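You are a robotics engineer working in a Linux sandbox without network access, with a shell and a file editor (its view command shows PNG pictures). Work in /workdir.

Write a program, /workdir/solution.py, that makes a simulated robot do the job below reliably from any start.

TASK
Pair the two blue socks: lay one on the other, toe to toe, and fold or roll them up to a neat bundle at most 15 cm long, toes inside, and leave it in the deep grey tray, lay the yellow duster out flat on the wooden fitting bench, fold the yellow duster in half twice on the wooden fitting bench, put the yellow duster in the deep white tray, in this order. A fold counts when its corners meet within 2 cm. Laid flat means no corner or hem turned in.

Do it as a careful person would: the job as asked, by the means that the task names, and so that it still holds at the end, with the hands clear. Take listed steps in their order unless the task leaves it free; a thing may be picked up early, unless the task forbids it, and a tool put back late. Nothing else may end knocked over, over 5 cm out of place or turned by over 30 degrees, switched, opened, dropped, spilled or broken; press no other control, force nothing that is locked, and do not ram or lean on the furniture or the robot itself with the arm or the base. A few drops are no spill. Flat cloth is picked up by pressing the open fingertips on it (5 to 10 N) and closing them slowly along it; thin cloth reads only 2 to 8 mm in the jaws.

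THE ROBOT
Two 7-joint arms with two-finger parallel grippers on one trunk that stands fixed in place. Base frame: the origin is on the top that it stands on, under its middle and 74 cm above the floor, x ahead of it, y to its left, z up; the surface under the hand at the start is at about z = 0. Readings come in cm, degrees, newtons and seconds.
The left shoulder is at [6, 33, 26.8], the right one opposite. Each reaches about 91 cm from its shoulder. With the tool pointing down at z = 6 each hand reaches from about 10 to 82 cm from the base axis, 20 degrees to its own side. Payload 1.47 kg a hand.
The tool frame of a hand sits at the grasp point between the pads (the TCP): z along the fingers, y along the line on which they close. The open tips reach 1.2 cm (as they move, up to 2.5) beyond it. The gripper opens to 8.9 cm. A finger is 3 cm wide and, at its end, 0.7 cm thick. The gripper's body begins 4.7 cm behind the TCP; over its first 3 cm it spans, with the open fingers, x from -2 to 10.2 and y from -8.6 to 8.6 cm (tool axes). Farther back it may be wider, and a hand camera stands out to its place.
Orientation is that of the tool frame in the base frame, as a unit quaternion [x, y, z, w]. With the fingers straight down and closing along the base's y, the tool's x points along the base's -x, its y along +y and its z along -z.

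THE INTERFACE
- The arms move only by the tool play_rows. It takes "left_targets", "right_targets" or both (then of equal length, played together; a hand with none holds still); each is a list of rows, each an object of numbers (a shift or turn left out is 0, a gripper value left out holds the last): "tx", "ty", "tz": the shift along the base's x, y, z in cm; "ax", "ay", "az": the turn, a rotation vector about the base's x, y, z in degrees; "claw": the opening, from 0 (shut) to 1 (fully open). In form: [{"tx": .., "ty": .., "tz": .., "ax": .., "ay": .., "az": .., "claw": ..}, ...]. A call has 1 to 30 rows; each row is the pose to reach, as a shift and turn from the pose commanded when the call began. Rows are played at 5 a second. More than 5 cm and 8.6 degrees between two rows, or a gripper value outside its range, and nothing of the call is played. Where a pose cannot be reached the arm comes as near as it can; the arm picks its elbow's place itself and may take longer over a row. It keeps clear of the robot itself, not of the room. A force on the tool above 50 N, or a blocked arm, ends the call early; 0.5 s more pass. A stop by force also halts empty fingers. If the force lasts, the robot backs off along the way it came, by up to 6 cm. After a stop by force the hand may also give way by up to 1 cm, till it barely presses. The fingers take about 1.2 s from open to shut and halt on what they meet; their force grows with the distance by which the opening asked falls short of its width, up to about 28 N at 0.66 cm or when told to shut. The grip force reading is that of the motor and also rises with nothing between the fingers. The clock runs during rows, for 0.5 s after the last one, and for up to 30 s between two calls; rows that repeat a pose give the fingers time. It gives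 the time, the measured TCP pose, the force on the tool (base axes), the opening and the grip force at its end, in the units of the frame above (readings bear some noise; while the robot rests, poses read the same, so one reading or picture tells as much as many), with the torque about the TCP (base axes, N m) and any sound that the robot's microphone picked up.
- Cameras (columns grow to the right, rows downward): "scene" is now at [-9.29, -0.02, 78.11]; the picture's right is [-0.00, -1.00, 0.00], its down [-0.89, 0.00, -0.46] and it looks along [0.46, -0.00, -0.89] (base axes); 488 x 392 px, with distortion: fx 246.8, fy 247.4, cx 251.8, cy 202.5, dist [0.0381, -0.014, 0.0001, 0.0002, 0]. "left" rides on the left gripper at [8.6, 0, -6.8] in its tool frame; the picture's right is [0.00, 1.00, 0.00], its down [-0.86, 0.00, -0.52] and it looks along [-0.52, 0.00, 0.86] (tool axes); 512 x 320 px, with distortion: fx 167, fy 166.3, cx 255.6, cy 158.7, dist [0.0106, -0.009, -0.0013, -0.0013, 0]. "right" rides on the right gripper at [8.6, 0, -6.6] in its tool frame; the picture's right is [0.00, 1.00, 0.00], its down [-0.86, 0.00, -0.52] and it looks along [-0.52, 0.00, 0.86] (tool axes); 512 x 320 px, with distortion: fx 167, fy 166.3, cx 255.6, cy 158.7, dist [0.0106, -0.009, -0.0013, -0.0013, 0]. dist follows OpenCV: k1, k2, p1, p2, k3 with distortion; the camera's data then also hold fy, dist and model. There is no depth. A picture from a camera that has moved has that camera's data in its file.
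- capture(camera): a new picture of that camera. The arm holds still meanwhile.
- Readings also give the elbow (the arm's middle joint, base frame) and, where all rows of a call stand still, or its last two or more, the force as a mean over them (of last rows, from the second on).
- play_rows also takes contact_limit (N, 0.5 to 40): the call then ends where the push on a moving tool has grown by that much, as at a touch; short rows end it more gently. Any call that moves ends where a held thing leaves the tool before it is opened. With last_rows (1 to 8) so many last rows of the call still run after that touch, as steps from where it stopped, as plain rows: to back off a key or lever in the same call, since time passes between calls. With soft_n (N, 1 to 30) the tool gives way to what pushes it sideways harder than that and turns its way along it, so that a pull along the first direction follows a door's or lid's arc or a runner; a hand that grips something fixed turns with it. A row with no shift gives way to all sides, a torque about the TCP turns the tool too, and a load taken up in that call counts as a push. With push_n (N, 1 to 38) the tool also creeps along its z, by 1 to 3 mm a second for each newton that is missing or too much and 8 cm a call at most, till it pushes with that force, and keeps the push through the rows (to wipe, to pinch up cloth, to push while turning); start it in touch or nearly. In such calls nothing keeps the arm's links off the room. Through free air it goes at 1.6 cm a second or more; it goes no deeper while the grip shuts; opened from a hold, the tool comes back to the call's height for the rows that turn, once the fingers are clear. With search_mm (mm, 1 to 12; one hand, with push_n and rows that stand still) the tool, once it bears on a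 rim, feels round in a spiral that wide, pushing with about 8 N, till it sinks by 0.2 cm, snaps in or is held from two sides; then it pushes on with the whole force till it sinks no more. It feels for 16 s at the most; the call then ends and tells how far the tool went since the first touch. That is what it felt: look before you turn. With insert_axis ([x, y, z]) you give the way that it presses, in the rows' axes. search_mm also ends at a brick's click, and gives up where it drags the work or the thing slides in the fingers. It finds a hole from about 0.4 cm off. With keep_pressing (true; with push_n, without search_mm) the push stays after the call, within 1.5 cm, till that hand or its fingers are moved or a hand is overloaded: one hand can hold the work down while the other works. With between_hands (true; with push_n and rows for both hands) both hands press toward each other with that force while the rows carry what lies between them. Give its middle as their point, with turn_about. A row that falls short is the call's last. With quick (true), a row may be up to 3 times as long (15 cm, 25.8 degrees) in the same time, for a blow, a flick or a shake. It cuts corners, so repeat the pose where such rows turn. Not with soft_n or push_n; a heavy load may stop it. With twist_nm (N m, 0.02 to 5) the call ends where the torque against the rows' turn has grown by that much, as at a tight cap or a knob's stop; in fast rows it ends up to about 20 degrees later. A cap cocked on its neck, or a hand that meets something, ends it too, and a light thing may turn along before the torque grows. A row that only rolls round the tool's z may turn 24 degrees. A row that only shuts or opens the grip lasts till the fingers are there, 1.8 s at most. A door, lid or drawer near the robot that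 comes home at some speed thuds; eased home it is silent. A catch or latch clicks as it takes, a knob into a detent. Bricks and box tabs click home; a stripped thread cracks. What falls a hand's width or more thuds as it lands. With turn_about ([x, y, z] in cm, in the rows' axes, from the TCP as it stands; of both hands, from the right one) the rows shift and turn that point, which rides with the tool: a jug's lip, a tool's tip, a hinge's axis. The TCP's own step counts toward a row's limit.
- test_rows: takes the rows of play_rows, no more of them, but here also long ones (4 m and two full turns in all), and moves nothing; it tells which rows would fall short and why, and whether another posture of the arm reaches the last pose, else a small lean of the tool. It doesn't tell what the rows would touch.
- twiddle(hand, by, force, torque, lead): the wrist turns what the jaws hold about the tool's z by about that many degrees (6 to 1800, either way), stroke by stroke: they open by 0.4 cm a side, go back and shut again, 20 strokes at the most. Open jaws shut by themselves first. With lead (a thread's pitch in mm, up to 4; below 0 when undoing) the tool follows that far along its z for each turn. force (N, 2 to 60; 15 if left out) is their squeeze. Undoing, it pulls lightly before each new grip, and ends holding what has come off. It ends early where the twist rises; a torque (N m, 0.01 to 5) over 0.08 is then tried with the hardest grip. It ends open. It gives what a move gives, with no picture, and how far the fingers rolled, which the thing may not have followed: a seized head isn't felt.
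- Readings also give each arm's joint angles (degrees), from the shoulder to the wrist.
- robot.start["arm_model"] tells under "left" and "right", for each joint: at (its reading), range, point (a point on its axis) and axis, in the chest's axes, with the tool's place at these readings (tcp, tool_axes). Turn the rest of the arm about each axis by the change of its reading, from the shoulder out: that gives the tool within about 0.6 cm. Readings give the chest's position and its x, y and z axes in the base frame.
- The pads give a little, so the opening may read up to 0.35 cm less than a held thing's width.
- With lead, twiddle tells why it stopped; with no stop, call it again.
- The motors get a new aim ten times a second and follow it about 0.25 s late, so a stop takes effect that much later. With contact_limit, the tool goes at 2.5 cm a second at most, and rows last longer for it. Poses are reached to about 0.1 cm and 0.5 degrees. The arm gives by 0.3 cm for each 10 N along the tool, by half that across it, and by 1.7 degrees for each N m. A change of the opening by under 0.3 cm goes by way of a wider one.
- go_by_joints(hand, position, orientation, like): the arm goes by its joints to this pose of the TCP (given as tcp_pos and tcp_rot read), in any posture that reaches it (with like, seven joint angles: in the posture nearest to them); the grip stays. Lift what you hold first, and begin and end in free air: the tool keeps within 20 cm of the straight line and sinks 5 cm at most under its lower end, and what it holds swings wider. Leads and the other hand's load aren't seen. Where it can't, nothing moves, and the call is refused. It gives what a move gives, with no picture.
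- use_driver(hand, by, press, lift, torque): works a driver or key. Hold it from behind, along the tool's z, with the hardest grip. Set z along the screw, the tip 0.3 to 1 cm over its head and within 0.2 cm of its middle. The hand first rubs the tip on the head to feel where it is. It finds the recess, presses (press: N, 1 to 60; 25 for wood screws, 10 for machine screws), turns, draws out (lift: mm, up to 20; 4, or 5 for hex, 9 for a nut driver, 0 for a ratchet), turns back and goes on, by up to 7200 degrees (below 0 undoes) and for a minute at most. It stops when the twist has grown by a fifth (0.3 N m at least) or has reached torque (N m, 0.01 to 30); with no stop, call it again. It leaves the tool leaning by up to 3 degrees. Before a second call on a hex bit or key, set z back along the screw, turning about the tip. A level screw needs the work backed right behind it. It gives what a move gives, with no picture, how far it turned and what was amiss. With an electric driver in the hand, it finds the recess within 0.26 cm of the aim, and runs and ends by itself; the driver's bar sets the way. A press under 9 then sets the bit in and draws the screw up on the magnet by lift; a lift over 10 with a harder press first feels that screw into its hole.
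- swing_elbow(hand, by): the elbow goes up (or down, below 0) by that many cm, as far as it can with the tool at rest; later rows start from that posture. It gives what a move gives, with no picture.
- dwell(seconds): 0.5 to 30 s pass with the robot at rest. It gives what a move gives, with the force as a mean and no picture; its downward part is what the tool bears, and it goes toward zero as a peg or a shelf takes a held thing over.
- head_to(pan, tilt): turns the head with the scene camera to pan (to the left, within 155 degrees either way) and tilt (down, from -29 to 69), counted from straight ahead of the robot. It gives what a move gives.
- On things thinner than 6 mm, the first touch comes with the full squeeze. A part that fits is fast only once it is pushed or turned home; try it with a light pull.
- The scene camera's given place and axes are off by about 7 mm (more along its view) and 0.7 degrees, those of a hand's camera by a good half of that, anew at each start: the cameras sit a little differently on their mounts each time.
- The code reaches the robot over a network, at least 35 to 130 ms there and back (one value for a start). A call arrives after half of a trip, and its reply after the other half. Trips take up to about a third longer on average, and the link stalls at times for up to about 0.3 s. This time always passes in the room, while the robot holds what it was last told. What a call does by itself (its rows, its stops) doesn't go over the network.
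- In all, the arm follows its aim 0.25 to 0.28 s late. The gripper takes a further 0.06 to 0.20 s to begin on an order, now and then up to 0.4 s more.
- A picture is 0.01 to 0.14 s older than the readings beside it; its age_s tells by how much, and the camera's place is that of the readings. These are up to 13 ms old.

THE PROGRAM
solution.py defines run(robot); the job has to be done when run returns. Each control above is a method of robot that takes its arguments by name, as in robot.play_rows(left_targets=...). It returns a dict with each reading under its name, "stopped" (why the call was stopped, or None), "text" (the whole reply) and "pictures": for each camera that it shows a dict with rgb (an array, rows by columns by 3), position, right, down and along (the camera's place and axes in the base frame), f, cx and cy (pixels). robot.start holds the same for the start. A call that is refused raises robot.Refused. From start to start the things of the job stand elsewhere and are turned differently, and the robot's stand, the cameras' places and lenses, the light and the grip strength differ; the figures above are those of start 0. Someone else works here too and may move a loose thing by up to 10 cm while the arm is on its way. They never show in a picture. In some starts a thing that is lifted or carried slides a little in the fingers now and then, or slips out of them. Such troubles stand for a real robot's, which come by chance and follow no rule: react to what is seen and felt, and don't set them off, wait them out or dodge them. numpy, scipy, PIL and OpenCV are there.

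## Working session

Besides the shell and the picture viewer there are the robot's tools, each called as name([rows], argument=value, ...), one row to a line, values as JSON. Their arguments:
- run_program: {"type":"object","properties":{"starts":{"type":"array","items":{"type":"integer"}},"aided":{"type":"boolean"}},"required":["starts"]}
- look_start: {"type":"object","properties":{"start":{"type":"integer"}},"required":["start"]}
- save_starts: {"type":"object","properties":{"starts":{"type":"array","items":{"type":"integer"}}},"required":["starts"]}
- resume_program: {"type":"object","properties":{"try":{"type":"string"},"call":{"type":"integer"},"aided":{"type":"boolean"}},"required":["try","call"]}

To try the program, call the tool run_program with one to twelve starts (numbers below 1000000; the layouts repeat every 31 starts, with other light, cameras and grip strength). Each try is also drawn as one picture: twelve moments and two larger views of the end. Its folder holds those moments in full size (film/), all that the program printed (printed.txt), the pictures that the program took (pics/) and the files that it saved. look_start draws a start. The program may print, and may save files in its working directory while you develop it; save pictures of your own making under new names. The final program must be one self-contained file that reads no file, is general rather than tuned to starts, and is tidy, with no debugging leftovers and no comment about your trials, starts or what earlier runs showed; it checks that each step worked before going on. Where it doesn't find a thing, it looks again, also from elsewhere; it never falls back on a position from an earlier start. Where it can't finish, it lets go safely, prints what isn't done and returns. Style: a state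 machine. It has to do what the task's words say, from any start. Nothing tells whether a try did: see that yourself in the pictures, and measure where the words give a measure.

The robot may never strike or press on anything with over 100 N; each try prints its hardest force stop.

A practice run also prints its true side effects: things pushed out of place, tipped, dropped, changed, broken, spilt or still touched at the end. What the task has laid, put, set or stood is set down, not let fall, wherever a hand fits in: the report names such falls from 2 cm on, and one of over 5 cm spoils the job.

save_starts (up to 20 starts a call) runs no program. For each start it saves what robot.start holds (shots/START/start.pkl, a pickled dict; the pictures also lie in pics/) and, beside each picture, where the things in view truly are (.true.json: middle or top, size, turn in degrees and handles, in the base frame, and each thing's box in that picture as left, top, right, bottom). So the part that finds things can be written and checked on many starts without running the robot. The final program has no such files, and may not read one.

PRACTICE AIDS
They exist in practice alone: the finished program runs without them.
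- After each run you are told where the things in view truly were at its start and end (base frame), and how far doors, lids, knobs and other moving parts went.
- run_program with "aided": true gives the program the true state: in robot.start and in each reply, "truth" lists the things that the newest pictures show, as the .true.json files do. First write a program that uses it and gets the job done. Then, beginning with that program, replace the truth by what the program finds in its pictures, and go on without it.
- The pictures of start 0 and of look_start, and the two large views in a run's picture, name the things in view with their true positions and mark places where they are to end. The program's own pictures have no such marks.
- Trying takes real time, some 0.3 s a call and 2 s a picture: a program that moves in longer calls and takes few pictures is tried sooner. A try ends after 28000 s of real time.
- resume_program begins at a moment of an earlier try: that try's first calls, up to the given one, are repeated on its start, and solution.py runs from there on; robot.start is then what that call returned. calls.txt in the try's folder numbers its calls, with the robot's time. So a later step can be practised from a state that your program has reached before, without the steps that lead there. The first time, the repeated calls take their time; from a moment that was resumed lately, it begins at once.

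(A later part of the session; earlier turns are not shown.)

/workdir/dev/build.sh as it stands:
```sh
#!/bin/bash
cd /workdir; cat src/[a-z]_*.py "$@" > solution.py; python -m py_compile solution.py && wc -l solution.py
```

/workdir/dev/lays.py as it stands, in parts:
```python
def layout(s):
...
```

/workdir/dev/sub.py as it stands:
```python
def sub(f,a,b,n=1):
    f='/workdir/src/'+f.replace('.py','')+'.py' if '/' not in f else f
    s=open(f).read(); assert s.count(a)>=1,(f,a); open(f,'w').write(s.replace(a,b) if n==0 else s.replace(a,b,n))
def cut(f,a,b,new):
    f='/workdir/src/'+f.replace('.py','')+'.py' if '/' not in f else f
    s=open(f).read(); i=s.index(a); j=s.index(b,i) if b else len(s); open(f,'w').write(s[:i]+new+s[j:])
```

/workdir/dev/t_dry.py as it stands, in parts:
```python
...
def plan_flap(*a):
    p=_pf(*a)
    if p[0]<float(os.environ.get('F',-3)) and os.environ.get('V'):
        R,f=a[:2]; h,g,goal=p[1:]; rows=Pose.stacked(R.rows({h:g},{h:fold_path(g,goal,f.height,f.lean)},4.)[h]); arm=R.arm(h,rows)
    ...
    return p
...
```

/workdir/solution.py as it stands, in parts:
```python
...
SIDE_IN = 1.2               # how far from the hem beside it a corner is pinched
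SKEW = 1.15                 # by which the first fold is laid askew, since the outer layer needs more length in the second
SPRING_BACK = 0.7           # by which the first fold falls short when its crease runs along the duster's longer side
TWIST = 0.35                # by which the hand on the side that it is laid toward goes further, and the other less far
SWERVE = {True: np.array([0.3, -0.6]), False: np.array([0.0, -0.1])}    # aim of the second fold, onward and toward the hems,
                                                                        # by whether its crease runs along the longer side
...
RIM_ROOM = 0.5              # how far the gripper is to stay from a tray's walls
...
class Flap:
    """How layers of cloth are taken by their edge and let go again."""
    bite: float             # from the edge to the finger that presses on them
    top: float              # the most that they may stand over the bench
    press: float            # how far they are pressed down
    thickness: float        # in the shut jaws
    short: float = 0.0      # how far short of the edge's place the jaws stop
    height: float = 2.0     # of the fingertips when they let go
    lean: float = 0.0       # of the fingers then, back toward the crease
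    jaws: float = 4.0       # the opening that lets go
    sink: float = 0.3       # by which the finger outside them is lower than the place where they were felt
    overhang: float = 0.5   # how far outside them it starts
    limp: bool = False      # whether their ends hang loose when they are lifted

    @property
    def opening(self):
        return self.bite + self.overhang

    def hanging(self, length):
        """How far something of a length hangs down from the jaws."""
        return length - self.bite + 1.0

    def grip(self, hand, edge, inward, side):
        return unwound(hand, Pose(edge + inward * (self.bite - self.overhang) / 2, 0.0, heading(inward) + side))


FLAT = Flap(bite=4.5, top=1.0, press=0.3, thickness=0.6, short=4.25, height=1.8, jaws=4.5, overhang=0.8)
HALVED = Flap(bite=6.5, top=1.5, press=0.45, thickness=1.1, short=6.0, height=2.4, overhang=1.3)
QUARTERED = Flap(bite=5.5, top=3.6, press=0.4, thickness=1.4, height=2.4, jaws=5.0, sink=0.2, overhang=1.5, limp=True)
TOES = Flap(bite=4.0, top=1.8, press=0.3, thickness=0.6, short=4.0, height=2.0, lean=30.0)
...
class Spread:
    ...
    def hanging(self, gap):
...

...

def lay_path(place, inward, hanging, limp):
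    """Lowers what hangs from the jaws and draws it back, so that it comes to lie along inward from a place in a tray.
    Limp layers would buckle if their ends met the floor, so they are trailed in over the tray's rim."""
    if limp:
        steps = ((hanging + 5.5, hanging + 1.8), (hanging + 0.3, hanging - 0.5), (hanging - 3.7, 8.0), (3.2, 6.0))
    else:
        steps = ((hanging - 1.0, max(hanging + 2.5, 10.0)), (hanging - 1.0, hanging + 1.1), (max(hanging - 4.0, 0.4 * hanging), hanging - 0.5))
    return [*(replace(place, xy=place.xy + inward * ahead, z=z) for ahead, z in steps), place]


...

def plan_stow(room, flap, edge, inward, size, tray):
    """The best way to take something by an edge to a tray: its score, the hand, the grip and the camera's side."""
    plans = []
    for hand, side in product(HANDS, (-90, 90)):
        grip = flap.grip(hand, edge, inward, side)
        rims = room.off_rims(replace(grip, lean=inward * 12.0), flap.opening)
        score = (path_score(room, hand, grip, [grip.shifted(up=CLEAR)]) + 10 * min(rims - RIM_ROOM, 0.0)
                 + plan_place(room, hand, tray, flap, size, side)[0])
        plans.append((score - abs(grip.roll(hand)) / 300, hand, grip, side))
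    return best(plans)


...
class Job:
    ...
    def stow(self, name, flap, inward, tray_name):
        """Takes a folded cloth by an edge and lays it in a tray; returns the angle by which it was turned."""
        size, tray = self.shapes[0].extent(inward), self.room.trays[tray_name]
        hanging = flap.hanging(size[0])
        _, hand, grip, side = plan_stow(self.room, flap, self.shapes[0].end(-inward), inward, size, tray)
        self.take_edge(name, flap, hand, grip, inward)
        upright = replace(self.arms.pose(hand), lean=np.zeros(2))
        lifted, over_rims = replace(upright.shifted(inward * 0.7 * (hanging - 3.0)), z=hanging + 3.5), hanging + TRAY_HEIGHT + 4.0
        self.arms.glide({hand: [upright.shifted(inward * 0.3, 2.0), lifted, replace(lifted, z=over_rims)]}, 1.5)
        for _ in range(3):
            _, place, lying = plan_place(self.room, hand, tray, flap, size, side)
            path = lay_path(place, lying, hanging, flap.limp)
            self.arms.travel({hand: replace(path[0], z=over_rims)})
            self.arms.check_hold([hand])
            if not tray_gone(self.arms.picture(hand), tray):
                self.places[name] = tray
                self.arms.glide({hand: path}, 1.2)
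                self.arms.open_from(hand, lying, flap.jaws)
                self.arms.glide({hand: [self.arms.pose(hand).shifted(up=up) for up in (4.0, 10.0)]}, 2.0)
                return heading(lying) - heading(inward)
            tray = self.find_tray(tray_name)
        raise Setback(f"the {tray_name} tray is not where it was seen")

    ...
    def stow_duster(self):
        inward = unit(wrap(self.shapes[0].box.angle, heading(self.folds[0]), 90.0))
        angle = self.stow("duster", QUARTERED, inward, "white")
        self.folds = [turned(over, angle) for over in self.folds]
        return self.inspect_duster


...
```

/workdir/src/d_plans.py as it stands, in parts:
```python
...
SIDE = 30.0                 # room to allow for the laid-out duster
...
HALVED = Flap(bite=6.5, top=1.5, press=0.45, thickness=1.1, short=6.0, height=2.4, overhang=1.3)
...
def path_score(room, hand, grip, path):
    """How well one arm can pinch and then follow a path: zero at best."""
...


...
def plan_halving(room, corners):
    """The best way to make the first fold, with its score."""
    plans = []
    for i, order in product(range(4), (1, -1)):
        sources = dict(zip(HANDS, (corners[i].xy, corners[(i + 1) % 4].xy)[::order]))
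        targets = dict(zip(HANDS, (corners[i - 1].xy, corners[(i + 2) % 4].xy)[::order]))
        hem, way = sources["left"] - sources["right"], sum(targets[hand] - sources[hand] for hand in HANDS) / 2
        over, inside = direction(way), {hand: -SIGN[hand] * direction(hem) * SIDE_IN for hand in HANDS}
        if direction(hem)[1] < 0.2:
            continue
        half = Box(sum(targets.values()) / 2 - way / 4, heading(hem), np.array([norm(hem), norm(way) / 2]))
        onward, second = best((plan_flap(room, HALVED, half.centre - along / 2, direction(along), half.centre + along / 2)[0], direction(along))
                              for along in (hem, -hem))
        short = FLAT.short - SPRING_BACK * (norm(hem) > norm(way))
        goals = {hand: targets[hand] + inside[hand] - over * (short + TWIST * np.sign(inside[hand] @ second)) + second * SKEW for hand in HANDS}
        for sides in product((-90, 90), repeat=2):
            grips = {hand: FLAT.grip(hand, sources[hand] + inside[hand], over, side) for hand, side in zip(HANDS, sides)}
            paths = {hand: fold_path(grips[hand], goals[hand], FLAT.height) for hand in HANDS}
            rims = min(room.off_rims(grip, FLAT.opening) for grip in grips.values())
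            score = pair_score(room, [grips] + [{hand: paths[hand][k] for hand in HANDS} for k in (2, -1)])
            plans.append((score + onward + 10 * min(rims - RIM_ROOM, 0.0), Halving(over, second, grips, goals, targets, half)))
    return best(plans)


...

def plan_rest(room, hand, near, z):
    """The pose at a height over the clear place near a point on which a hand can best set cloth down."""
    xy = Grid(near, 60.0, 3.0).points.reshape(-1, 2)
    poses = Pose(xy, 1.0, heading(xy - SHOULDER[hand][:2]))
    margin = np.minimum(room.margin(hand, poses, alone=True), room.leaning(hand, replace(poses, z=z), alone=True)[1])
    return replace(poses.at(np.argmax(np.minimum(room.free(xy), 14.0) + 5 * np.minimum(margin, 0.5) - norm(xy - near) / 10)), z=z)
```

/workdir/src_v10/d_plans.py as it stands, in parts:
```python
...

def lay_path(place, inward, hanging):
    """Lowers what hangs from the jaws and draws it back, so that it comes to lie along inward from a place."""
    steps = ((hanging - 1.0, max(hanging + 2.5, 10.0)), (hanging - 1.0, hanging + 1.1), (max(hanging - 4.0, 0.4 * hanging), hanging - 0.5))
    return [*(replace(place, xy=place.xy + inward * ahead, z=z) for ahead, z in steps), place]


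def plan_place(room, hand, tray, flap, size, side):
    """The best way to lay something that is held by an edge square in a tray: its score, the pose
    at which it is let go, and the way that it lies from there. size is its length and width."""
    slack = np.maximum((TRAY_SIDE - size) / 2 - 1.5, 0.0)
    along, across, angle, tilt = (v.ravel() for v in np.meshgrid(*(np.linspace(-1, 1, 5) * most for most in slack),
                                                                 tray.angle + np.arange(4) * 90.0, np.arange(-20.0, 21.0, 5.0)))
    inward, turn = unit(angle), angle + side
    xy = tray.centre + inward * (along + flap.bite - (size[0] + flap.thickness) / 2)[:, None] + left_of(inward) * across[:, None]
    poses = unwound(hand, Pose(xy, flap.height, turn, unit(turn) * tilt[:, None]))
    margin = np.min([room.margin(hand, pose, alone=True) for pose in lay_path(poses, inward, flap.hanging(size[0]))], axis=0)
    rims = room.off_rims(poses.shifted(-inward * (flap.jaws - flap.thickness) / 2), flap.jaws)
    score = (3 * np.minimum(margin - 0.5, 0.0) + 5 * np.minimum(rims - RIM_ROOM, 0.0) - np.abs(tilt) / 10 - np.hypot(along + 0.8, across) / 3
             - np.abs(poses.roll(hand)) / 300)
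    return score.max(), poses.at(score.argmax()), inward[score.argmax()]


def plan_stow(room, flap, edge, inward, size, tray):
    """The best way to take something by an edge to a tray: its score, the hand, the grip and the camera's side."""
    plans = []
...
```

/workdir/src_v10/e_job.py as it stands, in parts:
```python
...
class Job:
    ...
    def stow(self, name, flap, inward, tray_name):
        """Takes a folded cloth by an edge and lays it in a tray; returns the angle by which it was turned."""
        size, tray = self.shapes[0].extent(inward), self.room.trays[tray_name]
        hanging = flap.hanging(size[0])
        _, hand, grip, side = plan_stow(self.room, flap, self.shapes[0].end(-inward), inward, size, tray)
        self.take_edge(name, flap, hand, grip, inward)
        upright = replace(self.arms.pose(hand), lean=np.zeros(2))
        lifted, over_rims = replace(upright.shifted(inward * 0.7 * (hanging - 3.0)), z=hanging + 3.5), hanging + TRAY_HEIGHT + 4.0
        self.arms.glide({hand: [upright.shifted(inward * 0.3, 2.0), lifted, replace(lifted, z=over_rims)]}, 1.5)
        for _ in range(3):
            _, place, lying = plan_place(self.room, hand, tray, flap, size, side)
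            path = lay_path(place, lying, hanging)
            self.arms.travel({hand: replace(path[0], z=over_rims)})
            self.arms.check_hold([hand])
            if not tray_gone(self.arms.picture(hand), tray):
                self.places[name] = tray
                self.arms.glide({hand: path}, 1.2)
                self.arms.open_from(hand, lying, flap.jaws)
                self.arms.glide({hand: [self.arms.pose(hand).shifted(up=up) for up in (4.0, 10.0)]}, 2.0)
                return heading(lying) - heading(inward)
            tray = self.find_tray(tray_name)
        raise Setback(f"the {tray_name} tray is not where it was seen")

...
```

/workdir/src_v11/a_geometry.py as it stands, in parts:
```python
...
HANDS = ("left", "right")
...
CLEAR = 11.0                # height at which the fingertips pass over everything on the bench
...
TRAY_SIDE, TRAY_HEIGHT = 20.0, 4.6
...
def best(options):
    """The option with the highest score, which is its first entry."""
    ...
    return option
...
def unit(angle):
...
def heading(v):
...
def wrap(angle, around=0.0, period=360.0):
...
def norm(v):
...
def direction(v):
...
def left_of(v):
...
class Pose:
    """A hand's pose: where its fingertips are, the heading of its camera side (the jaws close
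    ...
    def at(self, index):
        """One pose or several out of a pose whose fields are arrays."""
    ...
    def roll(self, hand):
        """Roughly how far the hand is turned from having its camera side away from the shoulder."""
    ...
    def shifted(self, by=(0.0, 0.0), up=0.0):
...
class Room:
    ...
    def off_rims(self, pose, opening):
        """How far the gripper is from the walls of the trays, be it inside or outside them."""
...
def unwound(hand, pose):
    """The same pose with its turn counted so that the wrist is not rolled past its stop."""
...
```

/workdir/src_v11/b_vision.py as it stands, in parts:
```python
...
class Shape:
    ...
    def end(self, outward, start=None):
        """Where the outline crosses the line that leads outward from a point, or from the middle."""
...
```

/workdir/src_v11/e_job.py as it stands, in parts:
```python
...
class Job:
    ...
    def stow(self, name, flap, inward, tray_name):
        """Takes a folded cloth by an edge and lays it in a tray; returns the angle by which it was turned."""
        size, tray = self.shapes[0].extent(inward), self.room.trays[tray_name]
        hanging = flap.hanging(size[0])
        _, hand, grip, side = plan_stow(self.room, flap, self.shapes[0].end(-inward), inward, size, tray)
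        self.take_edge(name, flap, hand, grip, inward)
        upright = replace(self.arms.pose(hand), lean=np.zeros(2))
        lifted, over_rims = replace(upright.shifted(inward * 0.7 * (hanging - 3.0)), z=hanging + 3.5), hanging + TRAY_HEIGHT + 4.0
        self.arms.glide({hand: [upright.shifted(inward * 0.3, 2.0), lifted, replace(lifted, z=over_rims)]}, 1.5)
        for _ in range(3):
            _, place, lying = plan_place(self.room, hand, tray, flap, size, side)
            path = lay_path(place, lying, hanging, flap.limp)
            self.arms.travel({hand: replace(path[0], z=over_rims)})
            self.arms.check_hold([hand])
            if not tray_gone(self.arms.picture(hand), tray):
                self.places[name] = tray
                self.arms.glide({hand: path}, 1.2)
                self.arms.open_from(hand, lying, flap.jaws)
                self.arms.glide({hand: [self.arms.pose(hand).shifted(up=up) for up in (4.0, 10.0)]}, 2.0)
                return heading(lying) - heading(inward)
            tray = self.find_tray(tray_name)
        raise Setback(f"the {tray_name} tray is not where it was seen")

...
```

```bash
cd /workdir && for r in 026 027 028 029 030 031 032 033 034 035 036 037; do echo "== $r"; cat runs/${r}_start*/log.txt 2>/dev/null | grep "^VAR" | cut -c1-170 | sort | uniq -c | head -8; done 2>&1 | head -90; grep -n "REL" dev/e*.py | cut -c1-260 | head -20
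```

```text
== 026
      1 VAR TOES_ACROSS=0,TOES=dict(lean=0),HEELS=dict(bite=5.5,lean=0),BUNDLE=dict(bite=8),HALVED=dict(bite=4.2,lean=45,height=2.3,jaws=3.5,short=3),QUARTERED=dict(bite=4.5)
      1 VAR TOES_ACROSS=0,TOES=dict(lean=0,bite=3.5),HEELS=dict(bite=3,lean=20),BUNDLE=dict(bite=8),GRIP_SIDE=90,HALVED=dict(bite=3.3,lean=25,height=3,jaws=5,short=3.2),QUARTERED
      1 VAR TOES_ACROSS=0,TOES=dict(lean=0,wipe=4),HEELS=dict(bite=5.5,lean=0,wipe=5),BUNDLE=dict(bite=6.5),HALVED=dict(bite=4.2,lean=25,height=3,jaws=5,short=4),QUARTERED=dict(b
      1 VAR TOES_ACROSS=0,TOES=dict(lean=20,bite=3.5),HEELS=dict(bite=4,lean=20),BUNDLE=dict(bite=8),HALVED=dict(bite=3.3,lean=45,height=2.3,jaws=3.5,short=2.5),QUARTERED=dict(bi
      1 VAR TOES_ACROSS=0,TOES=dict(lean=35),HEELS=dict(bite=3,lean=0),BUNDLE=dict(bite=5),GRIP_SIDE=180,HALVED=dict(bite=5,lean=45,height=2.3,jaws=3.5,short=3.5,wipe=5),QUARTERE
      1 VAR TOES_ACROSS=0,TOES=dict(lean=35,bite=3.5),HEELS=dict(bite=5.5,lean=35),BUNDLE=dict(bite=6.5),GRIP_SIDE=90,HALVED=dict(bite=3.3,lean=45,height=2.3,jaws=3,wipe=5,short=
      1 VAR TOES_ACROSS=1,TOES=dict(lean=0),HEELS=dict(bite=4,lean=0),BUNDLE=dict(bite=6.5),HALVED=dict(bite=4.2,lean=0),QUARTERED=dict(bite=5.5)
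      1 VAR TOES_ACROSS=1,TOES=dict(lean=0),HEELS=dict(bite=4,lean=0,wipe=4),BUNDLE=dict(bite=5),HALVED=dict(bite=3.3,lean=0,wipe=5,short=3.6),QUARTERED=dict(bite=4.5)
== 027
      1 VAR TOES_ACROSS=0,TOES=dict(lean=0),HEELS=dict(bite=5.5,lean=0,short=3),BUNDLE=dict(bite=8),HALVED=dict(bite=4.2,lean=45,height=2.3,jaws=3.5,short=4),QUARTERED=dict(bite=
      1 VAR TOES_ACROSS=0,TOES=dict(lean=0,bite=3.5),HEELS=dict(bite=3,lean=20,short=1.5),BUNDLE=dict(bite=8),GRIP_SIDE=90,HALVED=dict(bite=3.3,lean=25,height=3,jaws=5,short=3.8)
      1 VAR TOES_ACROSS=0,TOES=dict(lean=0,wipe=4),HEELS=dict(bite=5.5,lean=0,wipe=5,short=3),BUNDLE=dict(bite=5),HALVED=dict(bite=4.2,lean=25,height=3,jaws=5,short=4.7),QUARTERE
      1 VAR TOES_ACROSS=0,TOES=dict(lean=20,bite=3.5),HEELS=dict(bite=4,lean=20,short=1),BUNDLE=dict(bite=6.5),HALVED=dict(bite=3.3,lean=45,height=2.3,jaws=3.5,short=3.3),QUARTER
      1 VAR TOES_ACROSS=0,TOES=dict(lean=35,bite=3.5),HEELS=dict(bite=5.5,lean=35,short=2),BUNDLE=dict(bite=6.5),GRIP_SIDE=90,HALVED=dict(bite=3.3,lean=45,height=2.3,jaws=3,wipe=
      1 VAR TOES_ACROSS=0,TOES=dict(lean=35,wipe=4),HEELS=dict(bite=4,lean=35,wipe=4,short=1),BUNDLE=dict(bite=4),HALVED=dict(bite=5,lean=45,height=2.3,jaws=3.5,short=4.7,wipe=5)
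      1 VAR TOES_ACROSS=1,TOES=dict(lean=0),HEELS=dict(bite=4,lean=0,short=2.5),BUNDLE=dict(bite=6.5),HALVED=dict(bite=4.2,lean=0,short=5),QUARTERED=dict(bite=5.5),DUSTER_SIDE=18
      1 VAR TOES_ACROSS=1,TOES=dict(lean=0),HEELS=dict(bite=4,lean=0,wipe=4,short=2.5),BUNDLE=dict(bite=5),HALVED=dict(bite=3.3,lean=0,wipe=5,short=4.3),QUARTERED=dict(bite=4.5),
== 028
      1 VAR {'HALVED': {'wipe': 0, 'aside': 0, 'height': 2.3, 'jaws': 3.5, 'bite': 5, 'lean': 45, 'short': 4.5}, 'QUARTERED': {'bite': 5.5, 'aside': 2}, 'LAY_BIAS': 0, 'TOES_ASID
      1 VAR {'HALVED': {'wipe': 0, 'aside': 0, 'height': 2.3, 'jaws': 3.5, 'bite': 6, 'lean': 45, 'short': 5.2}, 'QUARTERED': {'bite': 5.5, 'aside': 0}, 'LAY_BIAS': 0, 'TOES_ASID
      1 VAR {'HALVED': {'wipe': 0, 'aside': 0, 'height': 2.4, 'jaws': 4, 'bite': 4.2, 'lean': 0, 'short': 5}, 'QUARTERED': {'bite': 5.5, 'aside': 0}, 'LAY_BIAS': 0, 'TOES_ASIDE':
      1 VAR {'HALVED': {'wipe': 0, 'aside': 0, 'height': 2.4, 'jaws': 4, 'bite': 4.2, 'lean': 0, 'short': 5}, 'QUARTERED': {'bite': 6.5, 'aside': 2}, 'LAY_BIAS': -1, 'TOES_ASIDE'
      1 VAR {'HALVED': {'wipe': 0, 'aside': 0, 'height': 2.4, 'jaws': 4, 'bite': 5, 'lean': 0, 'short': 5.6}, 'QUARTERED': {'bite': 4.5, 'aside': 0}, 'LAY_BIAS': 0, 'TOES_ASIDE':
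      1 VAR {'HALVED': {'wipe': 0, 'aside': 0, 'height': 2.4, 'jaws': 4, 'bite': 5, 'lean': 0, 'short': 5.6}, 'QUARTERED': {'bite': 5.5, 'aside': 2}, 'LAY_BIAS': 1, 'TOES_ASIDE':
      1 VAR {'HALVED': {'wipe': 0, 'aside': 0, 'height': 2.4, 'jaws': 4, 'bite': 6, 'lean': 0, 'short': 6.3}, 'QUARTERED': {'bite': 5.5, 'aside': 0}, 'LAY_BIAS': 0, 'TOES_ASIDE':
      1 VAR {'HALVED': {'wipe': 0, 'aside': 0, 'height': 2.4, 'jaws': 4, 'bite': 6, 'lean': 0, 'short': 6.3}, 'QUARTERED': {'bite': 6.5, 'aside': 0}, 'LAY_BIAS': -1, 'TOES_ASIDE'
== 029
      3 VAR {'FLAT': {'bite': 3.5, 'short': 3.5, 'press': 0.3, 'sink': 0.05}}
      3 VAR {'FLAT': {'bite': 3.5, 'short': 3.5, 'press': 0.3, 'sink': 0.3}}
      4 VAR {'FLAT': {'bite': 3.5, 'short': 3.5, 'press': 0.5, 'sink': 0.1}}
      3 VAR {'FLAT': {'bite': 4.5, 'short': 4.5, 'press': 0.3, 'sink': 0.05}}
      3 VAR {'FLAT': {'bite': 4.5, 'short': 4.5, 'press': 0.3, 'sink': 0.3}}
      5 VAR {'FLAT': {'bite': 4.5, 'short': 4.5, 'press': 0.5, 'sink': 0.1}}
      2 VAR {'HALVED': {'bite': 6, 'press': 0.35, 'sink': 0.08, 'aside': -2, 'pace': 0.25}}
      2 VAR {'HALVED': {'bite': 6, 'press': 0.35, 'sink': 0.08, 'aside': -2, 'pace': 0.5}}
== 030
== 031
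      3 VAR {'HALVED': {'aside': -1}}
      3 VAR {'HALVED': {'aside': 1.5}}
      4 VAR {'HALVED': {'aside': 3.5}}
== 032
== 033
      3 VAR {'FULL': 1, 'REL': 1}
      1 VAR {'REL': 1, 'IRON': [((1, 0), (-2, 3), 0.25)], 'GATHER_OFF': 1.0, 'MORE': [0.0, 2.0]}
      1 VAR {'REL': 1, 'IRON': [((1, 0), (-2, 3), 0.25)], 'GATHER_OFF': 2.0, 'MORE': [0.0, 1.0]}
      1 VAR {'REL': 1, 'IRON': [((1, 1), (-1, -1), 0.25)], 'GATHER_OFF': 1.0, 'MORE': [2.0, 0.0]}
      1 VAR {'REL': 1, 'IRON': [], 'GATHER_OFF': 0.0, 'MORE': [1.0, 2.0, 0.0]}
      1 VAR {'REL': 1, 'IRON': [], 'GATHER_OFF': 1.0, 'MORE': [0.0, 2.0, 1.0]}
      1 VAR {'REL': 2, 'IRON': [((1, 0), (-2, 3), 0.25)], 'GATHER_OFF': 1.0, 'MORE': [0.0, 2.0]}
      1 VAR {'REL': 2, 'IRON': [((1, 0), (-2, 3), 0.6)], 'GATHER_OFF': 0.0, 'MORE': [1.0, 2.0]}
== 034
== 035
== 036
      1 VAR {'FB': (6.0, -3, 1.0, [(4, 0, 2.0, 1.2), (1, 0, 2.0, 1.2), (7, 45, 2.0, 1.2), (4, 45, 2.0, 1.2), (4, 0, 2.0, 3.0), (4, 25, 2.0, 1.2), (7, 25, 2.0, 1.2), (7, 0, 2.0, 1
      1 VAR {'FB': (6.0, -3, 1.0, [(4, 0, 2.0, 3.0), (1, 0, 2.0, 1.2), (7, 45, 2.0, 1.2), (4, 25, 2.0, 1.2), (7, 25, 2.0, 1.2), (7, 0, 2.0, 1.2), (4, 45, 2.0, 1.2), (4, 0, 2.0, 1
      1 VAR {'FB': (6.0, -3, 1.0, [(4, 0, 2.0, 3.0), (4, 25, 2.0, 1.2), (7, 45, 2.0, 1.2), (7, 25, 2.0, 1.2), (4, 45, 2.0, 1.2), (1, 0, 2.0, 1.2), (7, 0, 2.0, 1.2), (4, 0, 2.0, 1
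      1 VAR {'FB': (6.0, 0, 1.0, [(4, 45, 2.0, 1.2), (7, 45, 2.0, 1.2), (1, 0, 2.0, 1.2), (7, 0, 2.0, 1.2), (4, 0, 2.0, 1.2), (7, 25, 2.0, 1.2), (4, 25, 2.0, 1.2), (4, 0, 2.0, 3.
      1 VAR {'FB': (6.0, 0, 1.0, [(7, 0, 2.0, 1.2), (7, 45, 2.0, 1.2), (7, 25, 2.0, 1.2), (1, 0, 2.0, 1.2), (4, 0, 2.0, 1.2), (4, 25, 2.0, 1.2), (4, 45, 2.0, 1.2), (4, 0, 2.0, 3.
      1 VAR {'FB': (6.0, 0, 1.0, [(7, 45, 2.0, 1.2), (1, 0, 2.0, 1.2), (7, 0, 2.0, 1.2), (7, 25, 2.0, 1.2), (4, 25, 2.0, 1.2), (4, 45, 2.0, 1.2), (4, 0, 2.0, 1.2), (4, 0, 2.0, 3.
      1 VAR {'FB': (8.8, -3, 1.0, [(7, 0, 2.0, 1.2), (4, 45, 2.0, 1.2), (4, 0, 2.0, 1.2), (4, 0, 2.0, 3.0), (1, 0, 2.0, 1.2), (7, 25, 2.0, 1.2), (4, 25, 2.0, 1.2), (7, 45, 2.0, 1
      1 VAR {'FB': (8.8, -3, 1.0, [(7, 45, 2.0, 1.2), (4, 0, 2.0, 1.2), (7, 25, 2.0, 1.2), (4, 45, 2.0, 1.2), (4, 25, 2.0, 1.2), (1, 0, 2.0, 1.2), (7, 0, 2.0, 1.2), (4, 0, 2.0, 3
== 037
      1 VAR {'REL': 0, 'RZ': 2.4, 'STOW': (1, 2, 3), 'TWIST': 0.0, 'QUARTERED': {'jaws': 5.0}}
      1 VAR {'REL': 0, 'RZ': 2.4, 'STOW': (1, 2, 3), 'TWIST': 0.35, 'QUARTERED': {'jaws': 6.0}}
      1 VAR {'REL': 0, 'RZ': 2.4, 'STOW': (2, 3), 'TWIST': 0.0, 'QUARTERED': {'jaws': 4.0}}
      1 VAR {'REL': 0, 'RZ': 2.4, 'STOW': (2, 3), 'TWIST': 0.35, 'QUARTERED': {'jaws': 5.0}}
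      1 VAR {'REL': 3, 'RZ': 1.9, 'STOW': (1, 2, 3), 'TWIST': 0.0, 'QUARTERED': {'jaws': 6.0}}
      1 VAR {'REL': 3, 'RZ': 1.9, 'STOW': (1, 2, 3), 'TWIST': 0.35, 'QUARTERED': {'jaws': 4.0}}
      1 VAR {'REL': 3, 'RZ': 1.9, 'STOW': (2, 3), 'TWIST': 0.0, 'QUARTERED': {'jaws': 5.0}}
      1 VAR {'REL': 3, 'RZ': 1.9, 'STOW': (2, 3), 'TWIST': 0.35, 'QUARTERED': {'jaws': 6.0}}
dev/e20.py:1:REL=0; IRON=[]; CAP=330
dev/e20.py:5:    if flap is not HALVED or REL==0: return _release(J,hand,flap,inward)
dev/e20.py:8:    if REL==1:
dev/e20.py:11:    if REL==2 and J.room.off_rims(p.shifted(inward*6.),8.8)>0: A.glide({hand:[p.shifted(inward*6.)]},1.5); p=A.pose(hand)
dev/e20.py:35:                report(J,r,f'f2 R{REL} '+('S' if 2*J.halving.half.size[1]>J.halving.half.size[0] else 'L'),False)
dev/e23.py:1:REL=0; RZ=2.4; CAP=500; STOW=()
dev/e23.py:5:    if flap is not HALVED or REL==0: return _release(J,hand,flap,inward)
dev/e23.py:40:                n[0]+=1; report(J,r,f'f2 R{REL} '+('S' if 2*J.halving.half.size[1]>J.halving.half.size[0] else 'L'),False); close(J,'check2',True)
```

```bash
cd /workdir && grep -n "TRAY_SIDE\b" src/*.py | head -3; sed -n '/def off_rims/,/^$/p' src/a_geometry.py; python - <<'E'
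exec(open('/workdir/dev/sub.py').read())
sub('d_plans','short=6.0,','short=6.5,')
sub('d_plans','{True: np.array([0.3, -0.6]), False: np.array([0.0, -0.1])}   ','{True: np.array([0.0, -0.05]), False: np.array([0.1, 0.6])}   ')
sub('d_plans','SKEW = 1.15 ','SKEW = 1.25 ')
sub('d_plans','    limp: bool = False      # whether their ends hang loose when they are lifted\n','    askew: float = 0.0      # the angle between the way that the jaws close and the cloth\'s sides\n')
sub('d_plans','QUARTERED = Flap(bite=5.5, top=3.6, press=0.4, thickness=1.4, height=2.4, jaws=5.0, sink=0.2, overhang=1.5, limp=True)',
 'QUARTERED = Flap(bite=7.0, top=3.6, press=0.4, thickness=1.4, height=2.4, jaws=6.0, sink=0.2, overhang=0.9, askew=45.0)')
cut('d_plans','def lay_path(','def plan_stow(','''def lay_path(place, inward, hanging):
    """Lowers what hangs from the jaws and draws it back, so that it comes to lie along inward from a place in a tray."""
    steps = ((hanging - 1.2, max(hanging + 2.5, 10.0)), (hanging - 1.2, hanging + 1.1), (max(hanging - 4.8, 0.4 * hanging), hanging - 0.8))
    return [*(replace(place, xy=place.xy + inward * ahead, z=z) for ahead, z in steps), place]


def plan_place(room, hand, tray, flap, size, side):
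    """The best way to lay something that is held by an edge square in a tray: its score, the pose at which it
    is let go, and the way that it lies from there. size is its extent from that edge on, and across that."""
    slack = np.maximum((TRAY_SIDE - size * np.cos(np.radians(flap.askew))) / 2 - 1.5, 0.0)
    along, across, angle, tilt = (v.ravel() for v in np.meshgrid(*(np.linspace(-1, 1, 5) * most for most in slack),
                                                                 tray.angle + flap.askew + np.arange(4) * 90.0, np.arange(-20.0, 21.0, 5.0)))
    inward, turn = unit(angle), angle + side
    xy = tray.centre + inward * (along + flap.bite - (size[0] + flap.thickness) / 2)[:, None] + left_of(inward) * across[:, None]
    poses = unwound(hand, Pose(xy, flap.height, turn, unit(turn) * tilt[:, None]))
    *way_in, _ = lay_path(poses, inward, flap.hanging(size[0]))
    margin = np.min([room.margin(hand, pose, alone=True) for pose in (*way_in, poses, replace(poses, z=CLEAR))], axis=0)
    rims = room.off_rims(poses.shifted(-inward * (flap.jaws - flap.thickness) / 2), flap.jaws)
    score = (3 * np.minimum(margin - 0.5, 0.0) + 5 * np.minimum(rims - RIM_ROOM, 0.0) - np.abs(tilt) / 10 - np.hypot(along + 0.8, across) / 3
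             - np.abs(poses.roll(hand)) / 300)
    return score.max(), poses.at(score.argmax()), inward[score.argmax()]


''')
sub('e_job','lay_path(place, lying, hanging, flap.limp)','lay_path(place, lying, hanging)')
sub('e_job','''        inward = unit(wrap(self.shapes[0].box.angle, heading(self.folds[0]), 90.0))
        angle = self.stow("duster", QUARTERED, inward, "white")
''','''        """Takes it by its four corners, which cannot shift in the jaws."""
        inward = -unit(wrap(self.shapes[0].box.angle + 45.0, heading(sum(self.folds)), 90.0))
        angle = self.stow("duster", QUARTERED, inward, "white")
''')
E
cat > dev/t_place.py <<'E'
exec(open('/workdir/dev/fake.py').read()); exec(open('/workdir/solution.py').read().split('# ---- development aids')[0])
np.set_printoptions(precision=1,suppress=True)
for l in range(31):
    try: R=layout(l); t=R.trays['white']
    except Exception as e: continue
    o=[]
    for h in HANDS:
        for s in(-90,90):
            sc,p,d=plan_place(R,h,t,QUARTERED,np.array([20.,20.5]),s); rim=R.off_rims(p.shifted(-d*2.3),6.)
            o.append(f'{h[0]}{s:+d} {sc:5.1f} tilt{norm(p.lean):2.0f} at{(p.xy-t.centre)@d:4.1f} rim{rim:.1f}')
    print(l,t.centre,' | '.join(o))
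E
dev/build.sh && python dev/t_place.py
```

```text
src/a_geometry.py:37:TRAY_SIDE, TRAY_HEIGHT = 20.0, 4.6
src/b_vision.py:367:            beyond = Box(np.zeros(2), angle, np.full(2, TRAY_SIDE)).distance(offsets)
src/b_vision.py:370:            fits.append((score.max(), Box(grid.points.reshape(-1, 2)[score.argmax()], angle, np.full(2, TRAY_SIDE))))
    def off_rims(self, pose, opening):
        """How far the gripper is from the walls of the trays, be it inside or outside them."""
        points = pose.gripper(opening)
        over = np.maximum(points[..., 2] - TRAY_HEIGHT, 0.0)
        return np.min([np.hypot(tray.distance(points[..., :2]), over).min(axis=-1) for tray in self.trays.values()], axis=0) - 0.5

2091 solution.py
0 [25.4  9.8] l-90  -0.3 tilt 0 at-3.7 rim0.7 | l+90  -0.4 tilt 0 at-3.7 rim0.7 | r-90  -0.4 tilt 0 at-3.7 rim0.7 | r+90  -0.4 tilt 0 at-3.7 rim0.7
1 [30.2 33.6] l-90  -0.4 tilt 0 at-3.7 rim0.7 | l+90  -0.5 tilt 0 at-3.7 rim0.7 | r-90  -9.1 tilt 0 at-2.3 rim1.6 | r+90  -2.7 tilt15 at-2.3 rim0.6
2 [ 6.8 52.7] l-90  -1.5 tilt10 at-3.7 rim0.7 | l+90  -1.9 tilt15 at-3.7 rim0.5 | r-90 -52.1 tilt20 at-5.1 rim-0.4 | r+90 -52.5 tilt20 at-5.1 rim-0.4
3 [16.  11.4] l-90  -0.8 tilt 5 at-3.7 rim0.9 | l+90  -1.1 tilt 0 at-4.4 rim0.3 | r-90 -10.7 tilt20 at-5.1 rim-0.3 | r+90 -11.3 tilt20 at-2.3 rim0.6
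4 [21.3 16.4] l-90  -0.9 tilt 5 at-3.7 rim0.9 | l+90  -0.8 tilt 5 at-3.7 rim0.9 | r-90  -0.6 tilt 0 at-3.7 rim0.7 | r+90  -0.8 tilt 0 at-2.3 rim1.6
5 [36.6 14. ] l-90  -0.4 tilt 0 at-3.7 rim0.7 | l+90  -0.3 tilt 0 at-3.7 rim0.7 | r-90  -0.4 tilt 0 at-3.7 rim0.7 | r+90  -0.4 tilt 0 at-3.7 rim0.7
6 [13.  51.1] l-90  -1.9 tilt15 at-3.7 rim0.5 | l+90  -1.4 tilt10 at-3.7 rim0.7 | r-90 -38.5 tilt20 at-3.0 rim0.3 | r+90 -38.8 tilt20 at-3.0 rim0.3
7 [16.5 13. ] l-90  -0.4 tilt 0 at-3.7 rim0.7 | l+90  -1.8 tilt 5 at-3.7 rim0.5 | r-90  -1.2 tilt 0 at-2.3 rim1.6 | r+90  -0.9 tilt 0 at-2.3 rim1.6
8 [23.6 15.4] l-90  -0.3 tilt 0 at-3.7 rim0.7 | l+90  -0.3 tilt 0 at-3.7 rim0.7 | r-90  -0.7 tilt 0 at-3.7 rim0.7 | r+90  -0.4 tilt 0 at-3.7 rim0.7
9 [24.  18.1] l-90  -0.4 tilt 0 at-3.7 rim0.7 | l+90  -0.8 tilt 5 at-3.7 rim0.9 | r-90  -0.6 tilt 0 at-3.7 rim0.7 | r+90  -0.6 tilt 0 at-3.0 rim1.1
10 [27.6 41.4] l-90  -0.9 tilt 5 at-3.7 rim0.5 | l+90  -0.4 tilt 0 at-3.7 rim0.7 | r-90 -20.8 tilt10 at-4.4 rim0.2 | r+90 -21.3 tilt10 at-4.4 rim0.2
11 [22.3 17.4] l-90  -0.8 tilt 5 at-3.7 rim0.9 | l+90  -0.9 tilt 5 at-3.7 rim0.9 | r-90  -0.7 tilt 0 at-3.7 rim0.7 | r+90  -0.9 tilt 0 at-2.3 rim1.6
12 [26.4 38.4] l-90  -1.6 tilt10 at-3.0 rim0.7 | l+90  -0.9 tilt 5 at-3.7 rim0.9 | r-90 -22.0 tilt10 at-3.7 rim0.7 | r+90 -21.9 tilt 0 at-2.3 rim0.8
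13 [ 6.  50.8] l-90  -1.9 tilt15 at-3.7 rim0.5 | l+90  -2.6 tilt20 at-3.0 rim0.5 | r-90 -53.1 tilt20 at-5.1 rim-0.3 | r+90 -53.5 tilt20 at-5.1 rim-0.3
14 [26.2 43.6] l-90  -1.0 tilt 5 at-3.7 rim0.9 | l+90  -1.1 tilt 5 at-3.7 rim0.5 | r-90 -27.9 tilt 5 at-2.3 rim1.8 | r+90 -27.4 tilt 5 at-2.3 rim1.8
15 [28.8 19.9] l-90  -0.4 tilt 0 at-3.7 rim0.7 | l+90  -0.3 tilt 0 at-3.7 rim0.7 | r-90  -0.5 tilt 0 at-3.7 rim0.7 | r+90  -0.3 tilt 0 at-3.7 rim0.7
16 [ 4.6 53.2] l-90  -0.9 tilt 5 at-3.7 rim0.9 | l+90  -1.9 tilt15 at-3.7 rim0.5 | r-90 -51.3 tilt20 at-2.3 rim0.6 | r+90 -51.1 tilt20 at-2.3 rim0.7
17 [ 5.3 54.8] l-90  -0.4 tilt 0 at-3.7 rim0.7 | l+90  -1.9 tilt10 at-2.3 rim1.2 | r-90 -53.2 tilt20 at-4.4 rim-0.4 | r+90 -52.9 tilt20 at-4.4 rim-0.4
18 [29.5 19.6] l-90  -0.4 tilt 0 at-3.7 rim0.7 | l+90  -0.3 tilt 0 at-3.7 rim0.7 | r-90  -0.5 tilt 0 at-3.7 rim0.7 | r+90  -0.3 tilt 0 at-3.7 rim0.7
19 [30.3 21.4] l-90  -0.4 tilt 0 at-3.7 rim0.7 | l+90  -0.4 tilt 0 at-3.7 rim0.7 | r-90  -0.4 tilt 0 at-3.7 rim0.7 | r+90  -0.4 tilt 0 at-3.7 rim0.7
20 [18.  14.5] l-90  -0.9 tilt 0 at-3.0 rim0.8 | l+90  -1.2 tilt 5 at-3.0 rim0.5 | r-90  -0.7 tilt 0 at-3.7 rim0.7 | r+90  -0.9 tilt 0 at-2.3 rim0.8
21 [17.7 14.3] l-90  -0.4 tilt 0 at-3.7 rim0.7 | l+90  -0.4 tilt 0 at-3.7 rim0.7 | r-90  -7.6 tilt20 at-2.3 rim0.6 | r+90  -8.6 tilt20 at-2.3 rim0.6
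22 [ 5.1 54.8] l-90  -0.4 tilt 0 at-3.7 rim0.7 | l+90  -1.7 tilt10 at-3.0 rim0.8 | r-90 -52.6 tilt20 at-5.1 rim-0.3 | r+90 -52.3 tilt20 at-5.1 rim-0.3
23 [16.1 52.6] l-90  -1.1 tilt 5 at-3.0 rim0.5 | l+90  -0.8 tilt 5 at-3.7 rim0.9 | r-90 -42.2 tilt20 at-2.3 rim0.7 | r+90 -42.4 tilt20 at-2.3 rim0.6
24 [25.4 22. ] l-90  -0.5 tilt 0 at-3.7 rim0.7 | l+90  -0.4 tilt 0 at-3.7 rim0.7 | r-90  -5.3 tilt15 at-3.0 rim0.5 | r+90  -2.7 tilt20 at-3.0 rim0.5
25 [28.8 41. ] l-90  -0.7 tilt 0 at-3.0 rim0.7 | l+90  -0.3 tilt 0 at-3.7 rim0.7 | r-90 -18.1 tilt15 at-4.4 rim0.4 | r+90 -17.6 tilt20 at-2.3 rim0.3
26 [24.3 13. ] l-90  -0.4 tilt 0 at-3.7 rim0.7 | l+90  -0.4 tilt 0 at-3.7 rim0.7 | r-90  -0.5 tilt 0 at-3.7 rim0.7 | r+90  -0.3 tilt 0 at-3.7 rim0.7
27 [30.2 46.1] l-90  -0.4 tilt 0 at-3.7 rim0.7 | l+90  -0.4 tilt 0 at-3.7 rim0.7 | r-90 -21.6 tilt15 at-3.0 rim0.6 | r+90 -22.1 tilt15 at-3.0 rim0.6
28 [29.7 36.4] l-90  -0.3 tilt 0 at-3.7 rim0.7 | l+90  -0.4 tilt 0 at-3.7 rim0.7 | r-90 -11.8 tilt20 at-3.0 rim0.0 | r+90 -11.4 tilt20 at-3.0 rim0.3
29 [ 3.8 51.9] l-90  -1.5 tilt10 at-3.7 rim0.7 | l+90  -2.1 tilt15 at-3.0 rim0.6 | r-90 -49.0 tilt20 at-3.7 rim0.5 | r+90 -48.7 tilt20 at-3.7 rim0.6
30 [29.1 25. ] l-90  -0.7 tilt 0 at-3.0 rim0.7 | l+90  -0.4 tilt 0 at-3.7 rim0.7 | r-90  -2.0 tilt15 at-3.7 rim0.5 | r+90  -0.6 tilt 0 at-3.7 rim0.7
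```

```bash
cd /workdir && python - <<'E'
exec(open('/workdir/dev/sub.py').read())
cut('d_plans','def plan_stow(','def plan_rest(','''def tray_scores(room, tray, flap, size):
    """How well each hand, with its camera to either side, can lay something in a tray."""
    return {(hand, side): plan_place(room, hand, tray, flap, size, side)[0] for hand, side in product(HANDS, (-90, 90))}


def plan_stow(room, flap, edge, inward, scores):
    """The best way to take something by an edge to the tray that has these scores: its score, the hand, the grip and the camera's side."""
    plans = []
    for (hand, side), score in scores.items():
        grip = flap.grip(hand, edge, inward, side)
        rims = room.off_rims(replace(grip, lean=inward * 12.0), flap.opening)
        score += path_score(room, hand, grip, [grip.shifted(up=CLEAR)]) + 10 * min(rims - RIM_ROOM, 0.0)
        plans.append((score - abs(grip.roll(hand)) / 300, hand, grip, side))
    return best(plans)


''')
sub('e_job','plan_stow(self.room, flap, self.shapes[0].end(-inward), inward, size, tray)','plan_stow(self.room, flap, self.shapes[0].end(-inward), inward, tray_scores(self.room, tray, flap, size))')
sub('d_plans','''    """The best way to make the first fold, with its score."""
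    plans = []
''','''    """The best way to make the first fold, with its score, which includes the second fold and the way to the tray."""
    plans, scores = [], tray_scores(room, room.trays["white"], QUARTERED, np.full(2, SIDE * 2 / 3))
    scores = {way: score - max(scores.values()) for way, score in scores.items()}
''')
sub('d_plans','''        onward, second = best((plan_flap(room, HALVED, half.centre - along / 2, direction(along), half.centre + along / 2)[0], direction(along))
                              for along in (hem, -hem))
''','''        onward, second = best((plan_flap(room, HALVED, half.centre - along / 2, direction(along), half.centre + along / 2)[0]
                               + plan_stow(room, QUARTERED, half.centre + along / 2 + way / 4, -direction(along + way), scores)[0] / 2,
                               direction(along)) for along in (hem, -hem))
''')
E
dev/build.sh; cat dev/t_dry.py
```

```text
2097 solution.py
exec(open('/workdir/dev/fake.py').read())
import time,traceback
shift_since=lambda *a:np.zeros(2); tray_gone=lambda *a:False
def poly(P):
    g=Grid(P.mean(0),30.,0.1); m=np.zeros(g.points.shape[:2],np.uint8); cv2.fillPoly(m,[((P-g.origin)/0.1).round().astype(np.int32)[:,::-1]],1); return Shape(g,m>0,np.ones_like(m,bool))
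def things(l,name):
    out={}
    for k in [l]+[x for x in map(int,os.listdir('/workdir/shots')) if x%31==l and x!=l]:
        for c in('scene','left','right'):
            for t in json.load(open(f'/workdir/shots/{k}/pics/000_{c}.true.json'))['things']:
                if name in t['name']: out[tuple(np.round(np.array(t['centre'][:2])/2))]=np.array(t['own_corners'])[:,:2]
    return list(out.values())
def fit(A,B):
    a,b=A.mean(0),B.mean(0); U,_,V=np.linalg.svd((A-a).T@(B-b)); return lambda P:(P-a)@(U@V)+b
v=pv(views(0,'*inspect_socks0*','028')[0]); S0=cloth_in(v,is_blue,v.position[:2],half=45.); T0=things(0,'sock')[0]; S0=min(S0,key=lambda s:norm(s.centre-T0.mean(0)))
if os.environ.get('SW'): Room.best_swivel=lambda s,h:float(os.environ['SW'])*(h=='right')
_clear=Arms.clear
def clear(A,hand,Q,alone):
    ok=_clear(A,hand,Q,alone); who=sys._getframe(1).f_code.co_name
    if not ok.all() and os.environ.get('V') and (who!='safe_rows' or not ok[0]):
        a=Arm.at_joints(hand,Q); g=A.room.off_walls(a); d=g-np.minimum(A.room.off_walls(A.arm(hand))-.2,-.6); i,b=np.unravel_index(d.argmin(),d.shape); gap=a.gap(A.arm(OTHER[hand]))
        P=Arm.at_joints(hand,Q[i]).pose(0.)
        print('   ',who,[sys._getframe(k).f_code.co_name for k in range(2,6)][-3:],hand,f'rows{len(Q)} first{ok.argmin()} worst{i} ball{b} {g[i,b]:.1f} nominal{A.room.off_walls(A.room.arm(hand,P))[b]:.1f} other{gap.min():.1f} sw{A.arm(hand).swivel():.0f}>{a.swivel()[i]:.0f}',A.joints(hand)[:4].round(),Q[i,:4].round(),P.xy.round(),round(P.z),P.lean.round(),"O",A.pose(OTHER[hand]).xy.round(),A.joints(OTHER[hand]).round(),A.room.arm(hand,P).gap(A.room.idle[OTHER[hand]]).round(1),round(A.pose(hand).roll(hand)))
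    return ok
Arms.clear=clear
_se=Arms.set_elbow
def se(A,h,w): n=A.robot.swings; _se(A,h,w); A.robot.elbows=getattr(A.robot,'elbows',0)+A.robot.swings-n
Arms.set_elbow=se
_feel=Arms.feel
def feel(A,goals,step,force):
    if len(goals)==2 and step==0.2:
        g0=norm(A.pose('left').xy-A.pose('right').xy); g1=norm(goals['left'].xy-goals['right'].xy); goals={h:A.pose(h).toward(g,max((27.6-g0)/(g1-g0),0.01)) for h,g in goals.items()}
    return _feel(A,goals,step,force)
Arms.feel=feel
_pf=plan_flap
def plan_flap(*a):
    p=_pf(*a)
    if p[0]<float(os.environ.get('F',-3)) and os.environ.get('V'):
        R,f=a[:2]; h,g,goal=p[1:]; rows=Pose.stacked(R.rows({h:g},{h:fold_path(g,goal,f.height,f.lean)},4.)[h]); arm=R.arm(h,rows)
        print('    flap',round(p[0],1),h,g.xy.round(),goal.round(),'rims %.1f lim %.1f wall %.1f robot %.1f idle %.1f'%(R.off_rims(replace(g,lean=a[3]*8),f.opening),arm.limits.min(),R.off_walls(arm).min(),R.off_robot(arm).min(),arm.gap(R.idle[OTHER[h]]).min()),R.home['right'].xy.round(),R.home['right'].swivel)
    return p
_ph=plan_halving
def plan_halving(*a):
    p=_ph(*a); out.append('H%.1f'%p[0]); return p
_pp=plan_place
def plan_place(R,h,t,f,*a):
    p=_pp(R,h,t,f,*a)
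    if p[0]<-1.5 and sys._getframe(1).f_code.co_name=='stow': out.append('P%s%.1f l%d'%('D' if f is QUARTERED else 'S',p[0],norm(p[1].lean)))
    return p
_ps=plan_stow
def plan_stow(R,f,e,i,*a):
    p=_ps(R,f,e,i,*a)
    if p[0]<-3: out.append('W%s%.1f rim%.1f'%('D' if f is QUARTERED else 'S',p[0],R.off_rims(replace(p[2],lean=i*12.),f.opening)))
    return p
for l in list(map(int,sys.argv[1:])) or range(31):
    r=Fake(l,False); J=Job(r); R=J.room=J.arms.room=r.room=layout(l); A=J.arms; A.travel({}); A.picture=lambda c:None; out=[]; cpu=time.time()
    def find_tray(n): A.look(replace(R.trays[n],size=R.trays[n].size+4)); return R.trays[n]
    J.find_tray=find_tray
    def step(name,sh,only=None):
        def find(n): b=Box.around(np.vstack([s.outline for s in sh])); A.look(replace(b,size=b.size+5)); return sh
        J.find=find; r.worst={}; nm='look'
        try:
            nxt=getattr(J,'inspect_'+name)(); nm=nxt and nxt.__name__
            if nxt and not nm.startswith('insp'): nxt()
            bad={k:x for k,x in r.worst.items() if x<{'wall':-.3,'clear':-1,'range':2}[k]}
            if bad: out.append(f'{nm} {bad}'.replace("'",''))
            return nm
        except Setback as e: out.append(f'{nm} !{e}'); J.put_down(); return nm
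    for k in('white','grey'): R.trays.setdefault(k,Box(R.bench.centre+unit(R.bench.angle)*-52,0.,np.full(2,20.)))
    socks=[poly(fit(T0,T)(S0.outline)) for T in things(l,'sock')[:2]]
    if len(socks)==2:
        if step('socks',socks)=='draw_sock':
            try: J.stack_socks()
            except Setback as e: out.append(f'stack !{e}'); J.put_down()
        if J.stack:
            low=J.stack.lower; J.leg=low.leg; step('socks',[low.shape])
            for L in(22.,12.): step('socks',[poly(Box(low.cuff-low.leg*L/2,heading(low.leg),np.array([L,10.])).corners())])
            step('socks',[poly(Box(R.trays['grey'].centre,R.trays['grey'].angle,np.array([12,10.])).corners())])
    else: out.append('NOSOCKS')
    fs=sorted(f for f in glob.glob('/workdir/runs/0[23]*/views/*inspect_duster0*') if int(f.split('start')[1].split('/')[0])%31==l); seq=[]
    for f in fs[::max(len(fs)//5,1)][:5]:
        v=pv(f); sh=J.patches(v,'duster',v.position[:2])
        if sh and sh[0].whole: J.folds=[]; J.areas=[]; seq.append(step('duster',sh))
    if not fs:
        v=pv(views(0,'*inspect_duster0*','028')[0]); sh=cloth_in(v,is_yellow,v.position[:2],half=45.)[0]; step('duster',[poly(sh.outline-sh.centre+R.duster['centre'][:2])])
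    J.sites=J.sites or Sites(R); i=J.sites.score.argmax(); sp=J.spread or Spread(0,0,J.sites.centre[i],J.sites.ahead[i],J.sites.across[i]); J.folds=[]
    for c,a in((sp.centre,sp.ahead),(J.sites.centre[i],J.sites.ahead[i])):
        step('duster',[poly(Box(c,heading(a),np.array([28.2,29.8])).corners())])
        if not J.folds: out.append('NOFOLD'); continue
        step('duster',[poly(replace(J.places['duster'],size=np.array(J.halving.half.size+[.7,.5])).corners())])
        if len(J.folds)<2: continue
        step('duster',[poly(Box(J.places['duster'].centre,heading(J.folds[0]),np.array(J.halving.half.size[::-1]/[1,2]+[.5,1.4])).corners())])
    print(l,int(R.swivel['right']),f'cpu{time.time()-cpu:.0f} sw{r.swings} el{getattr(r,"elbows",0)}',' | '.join(out),flush=True)
```

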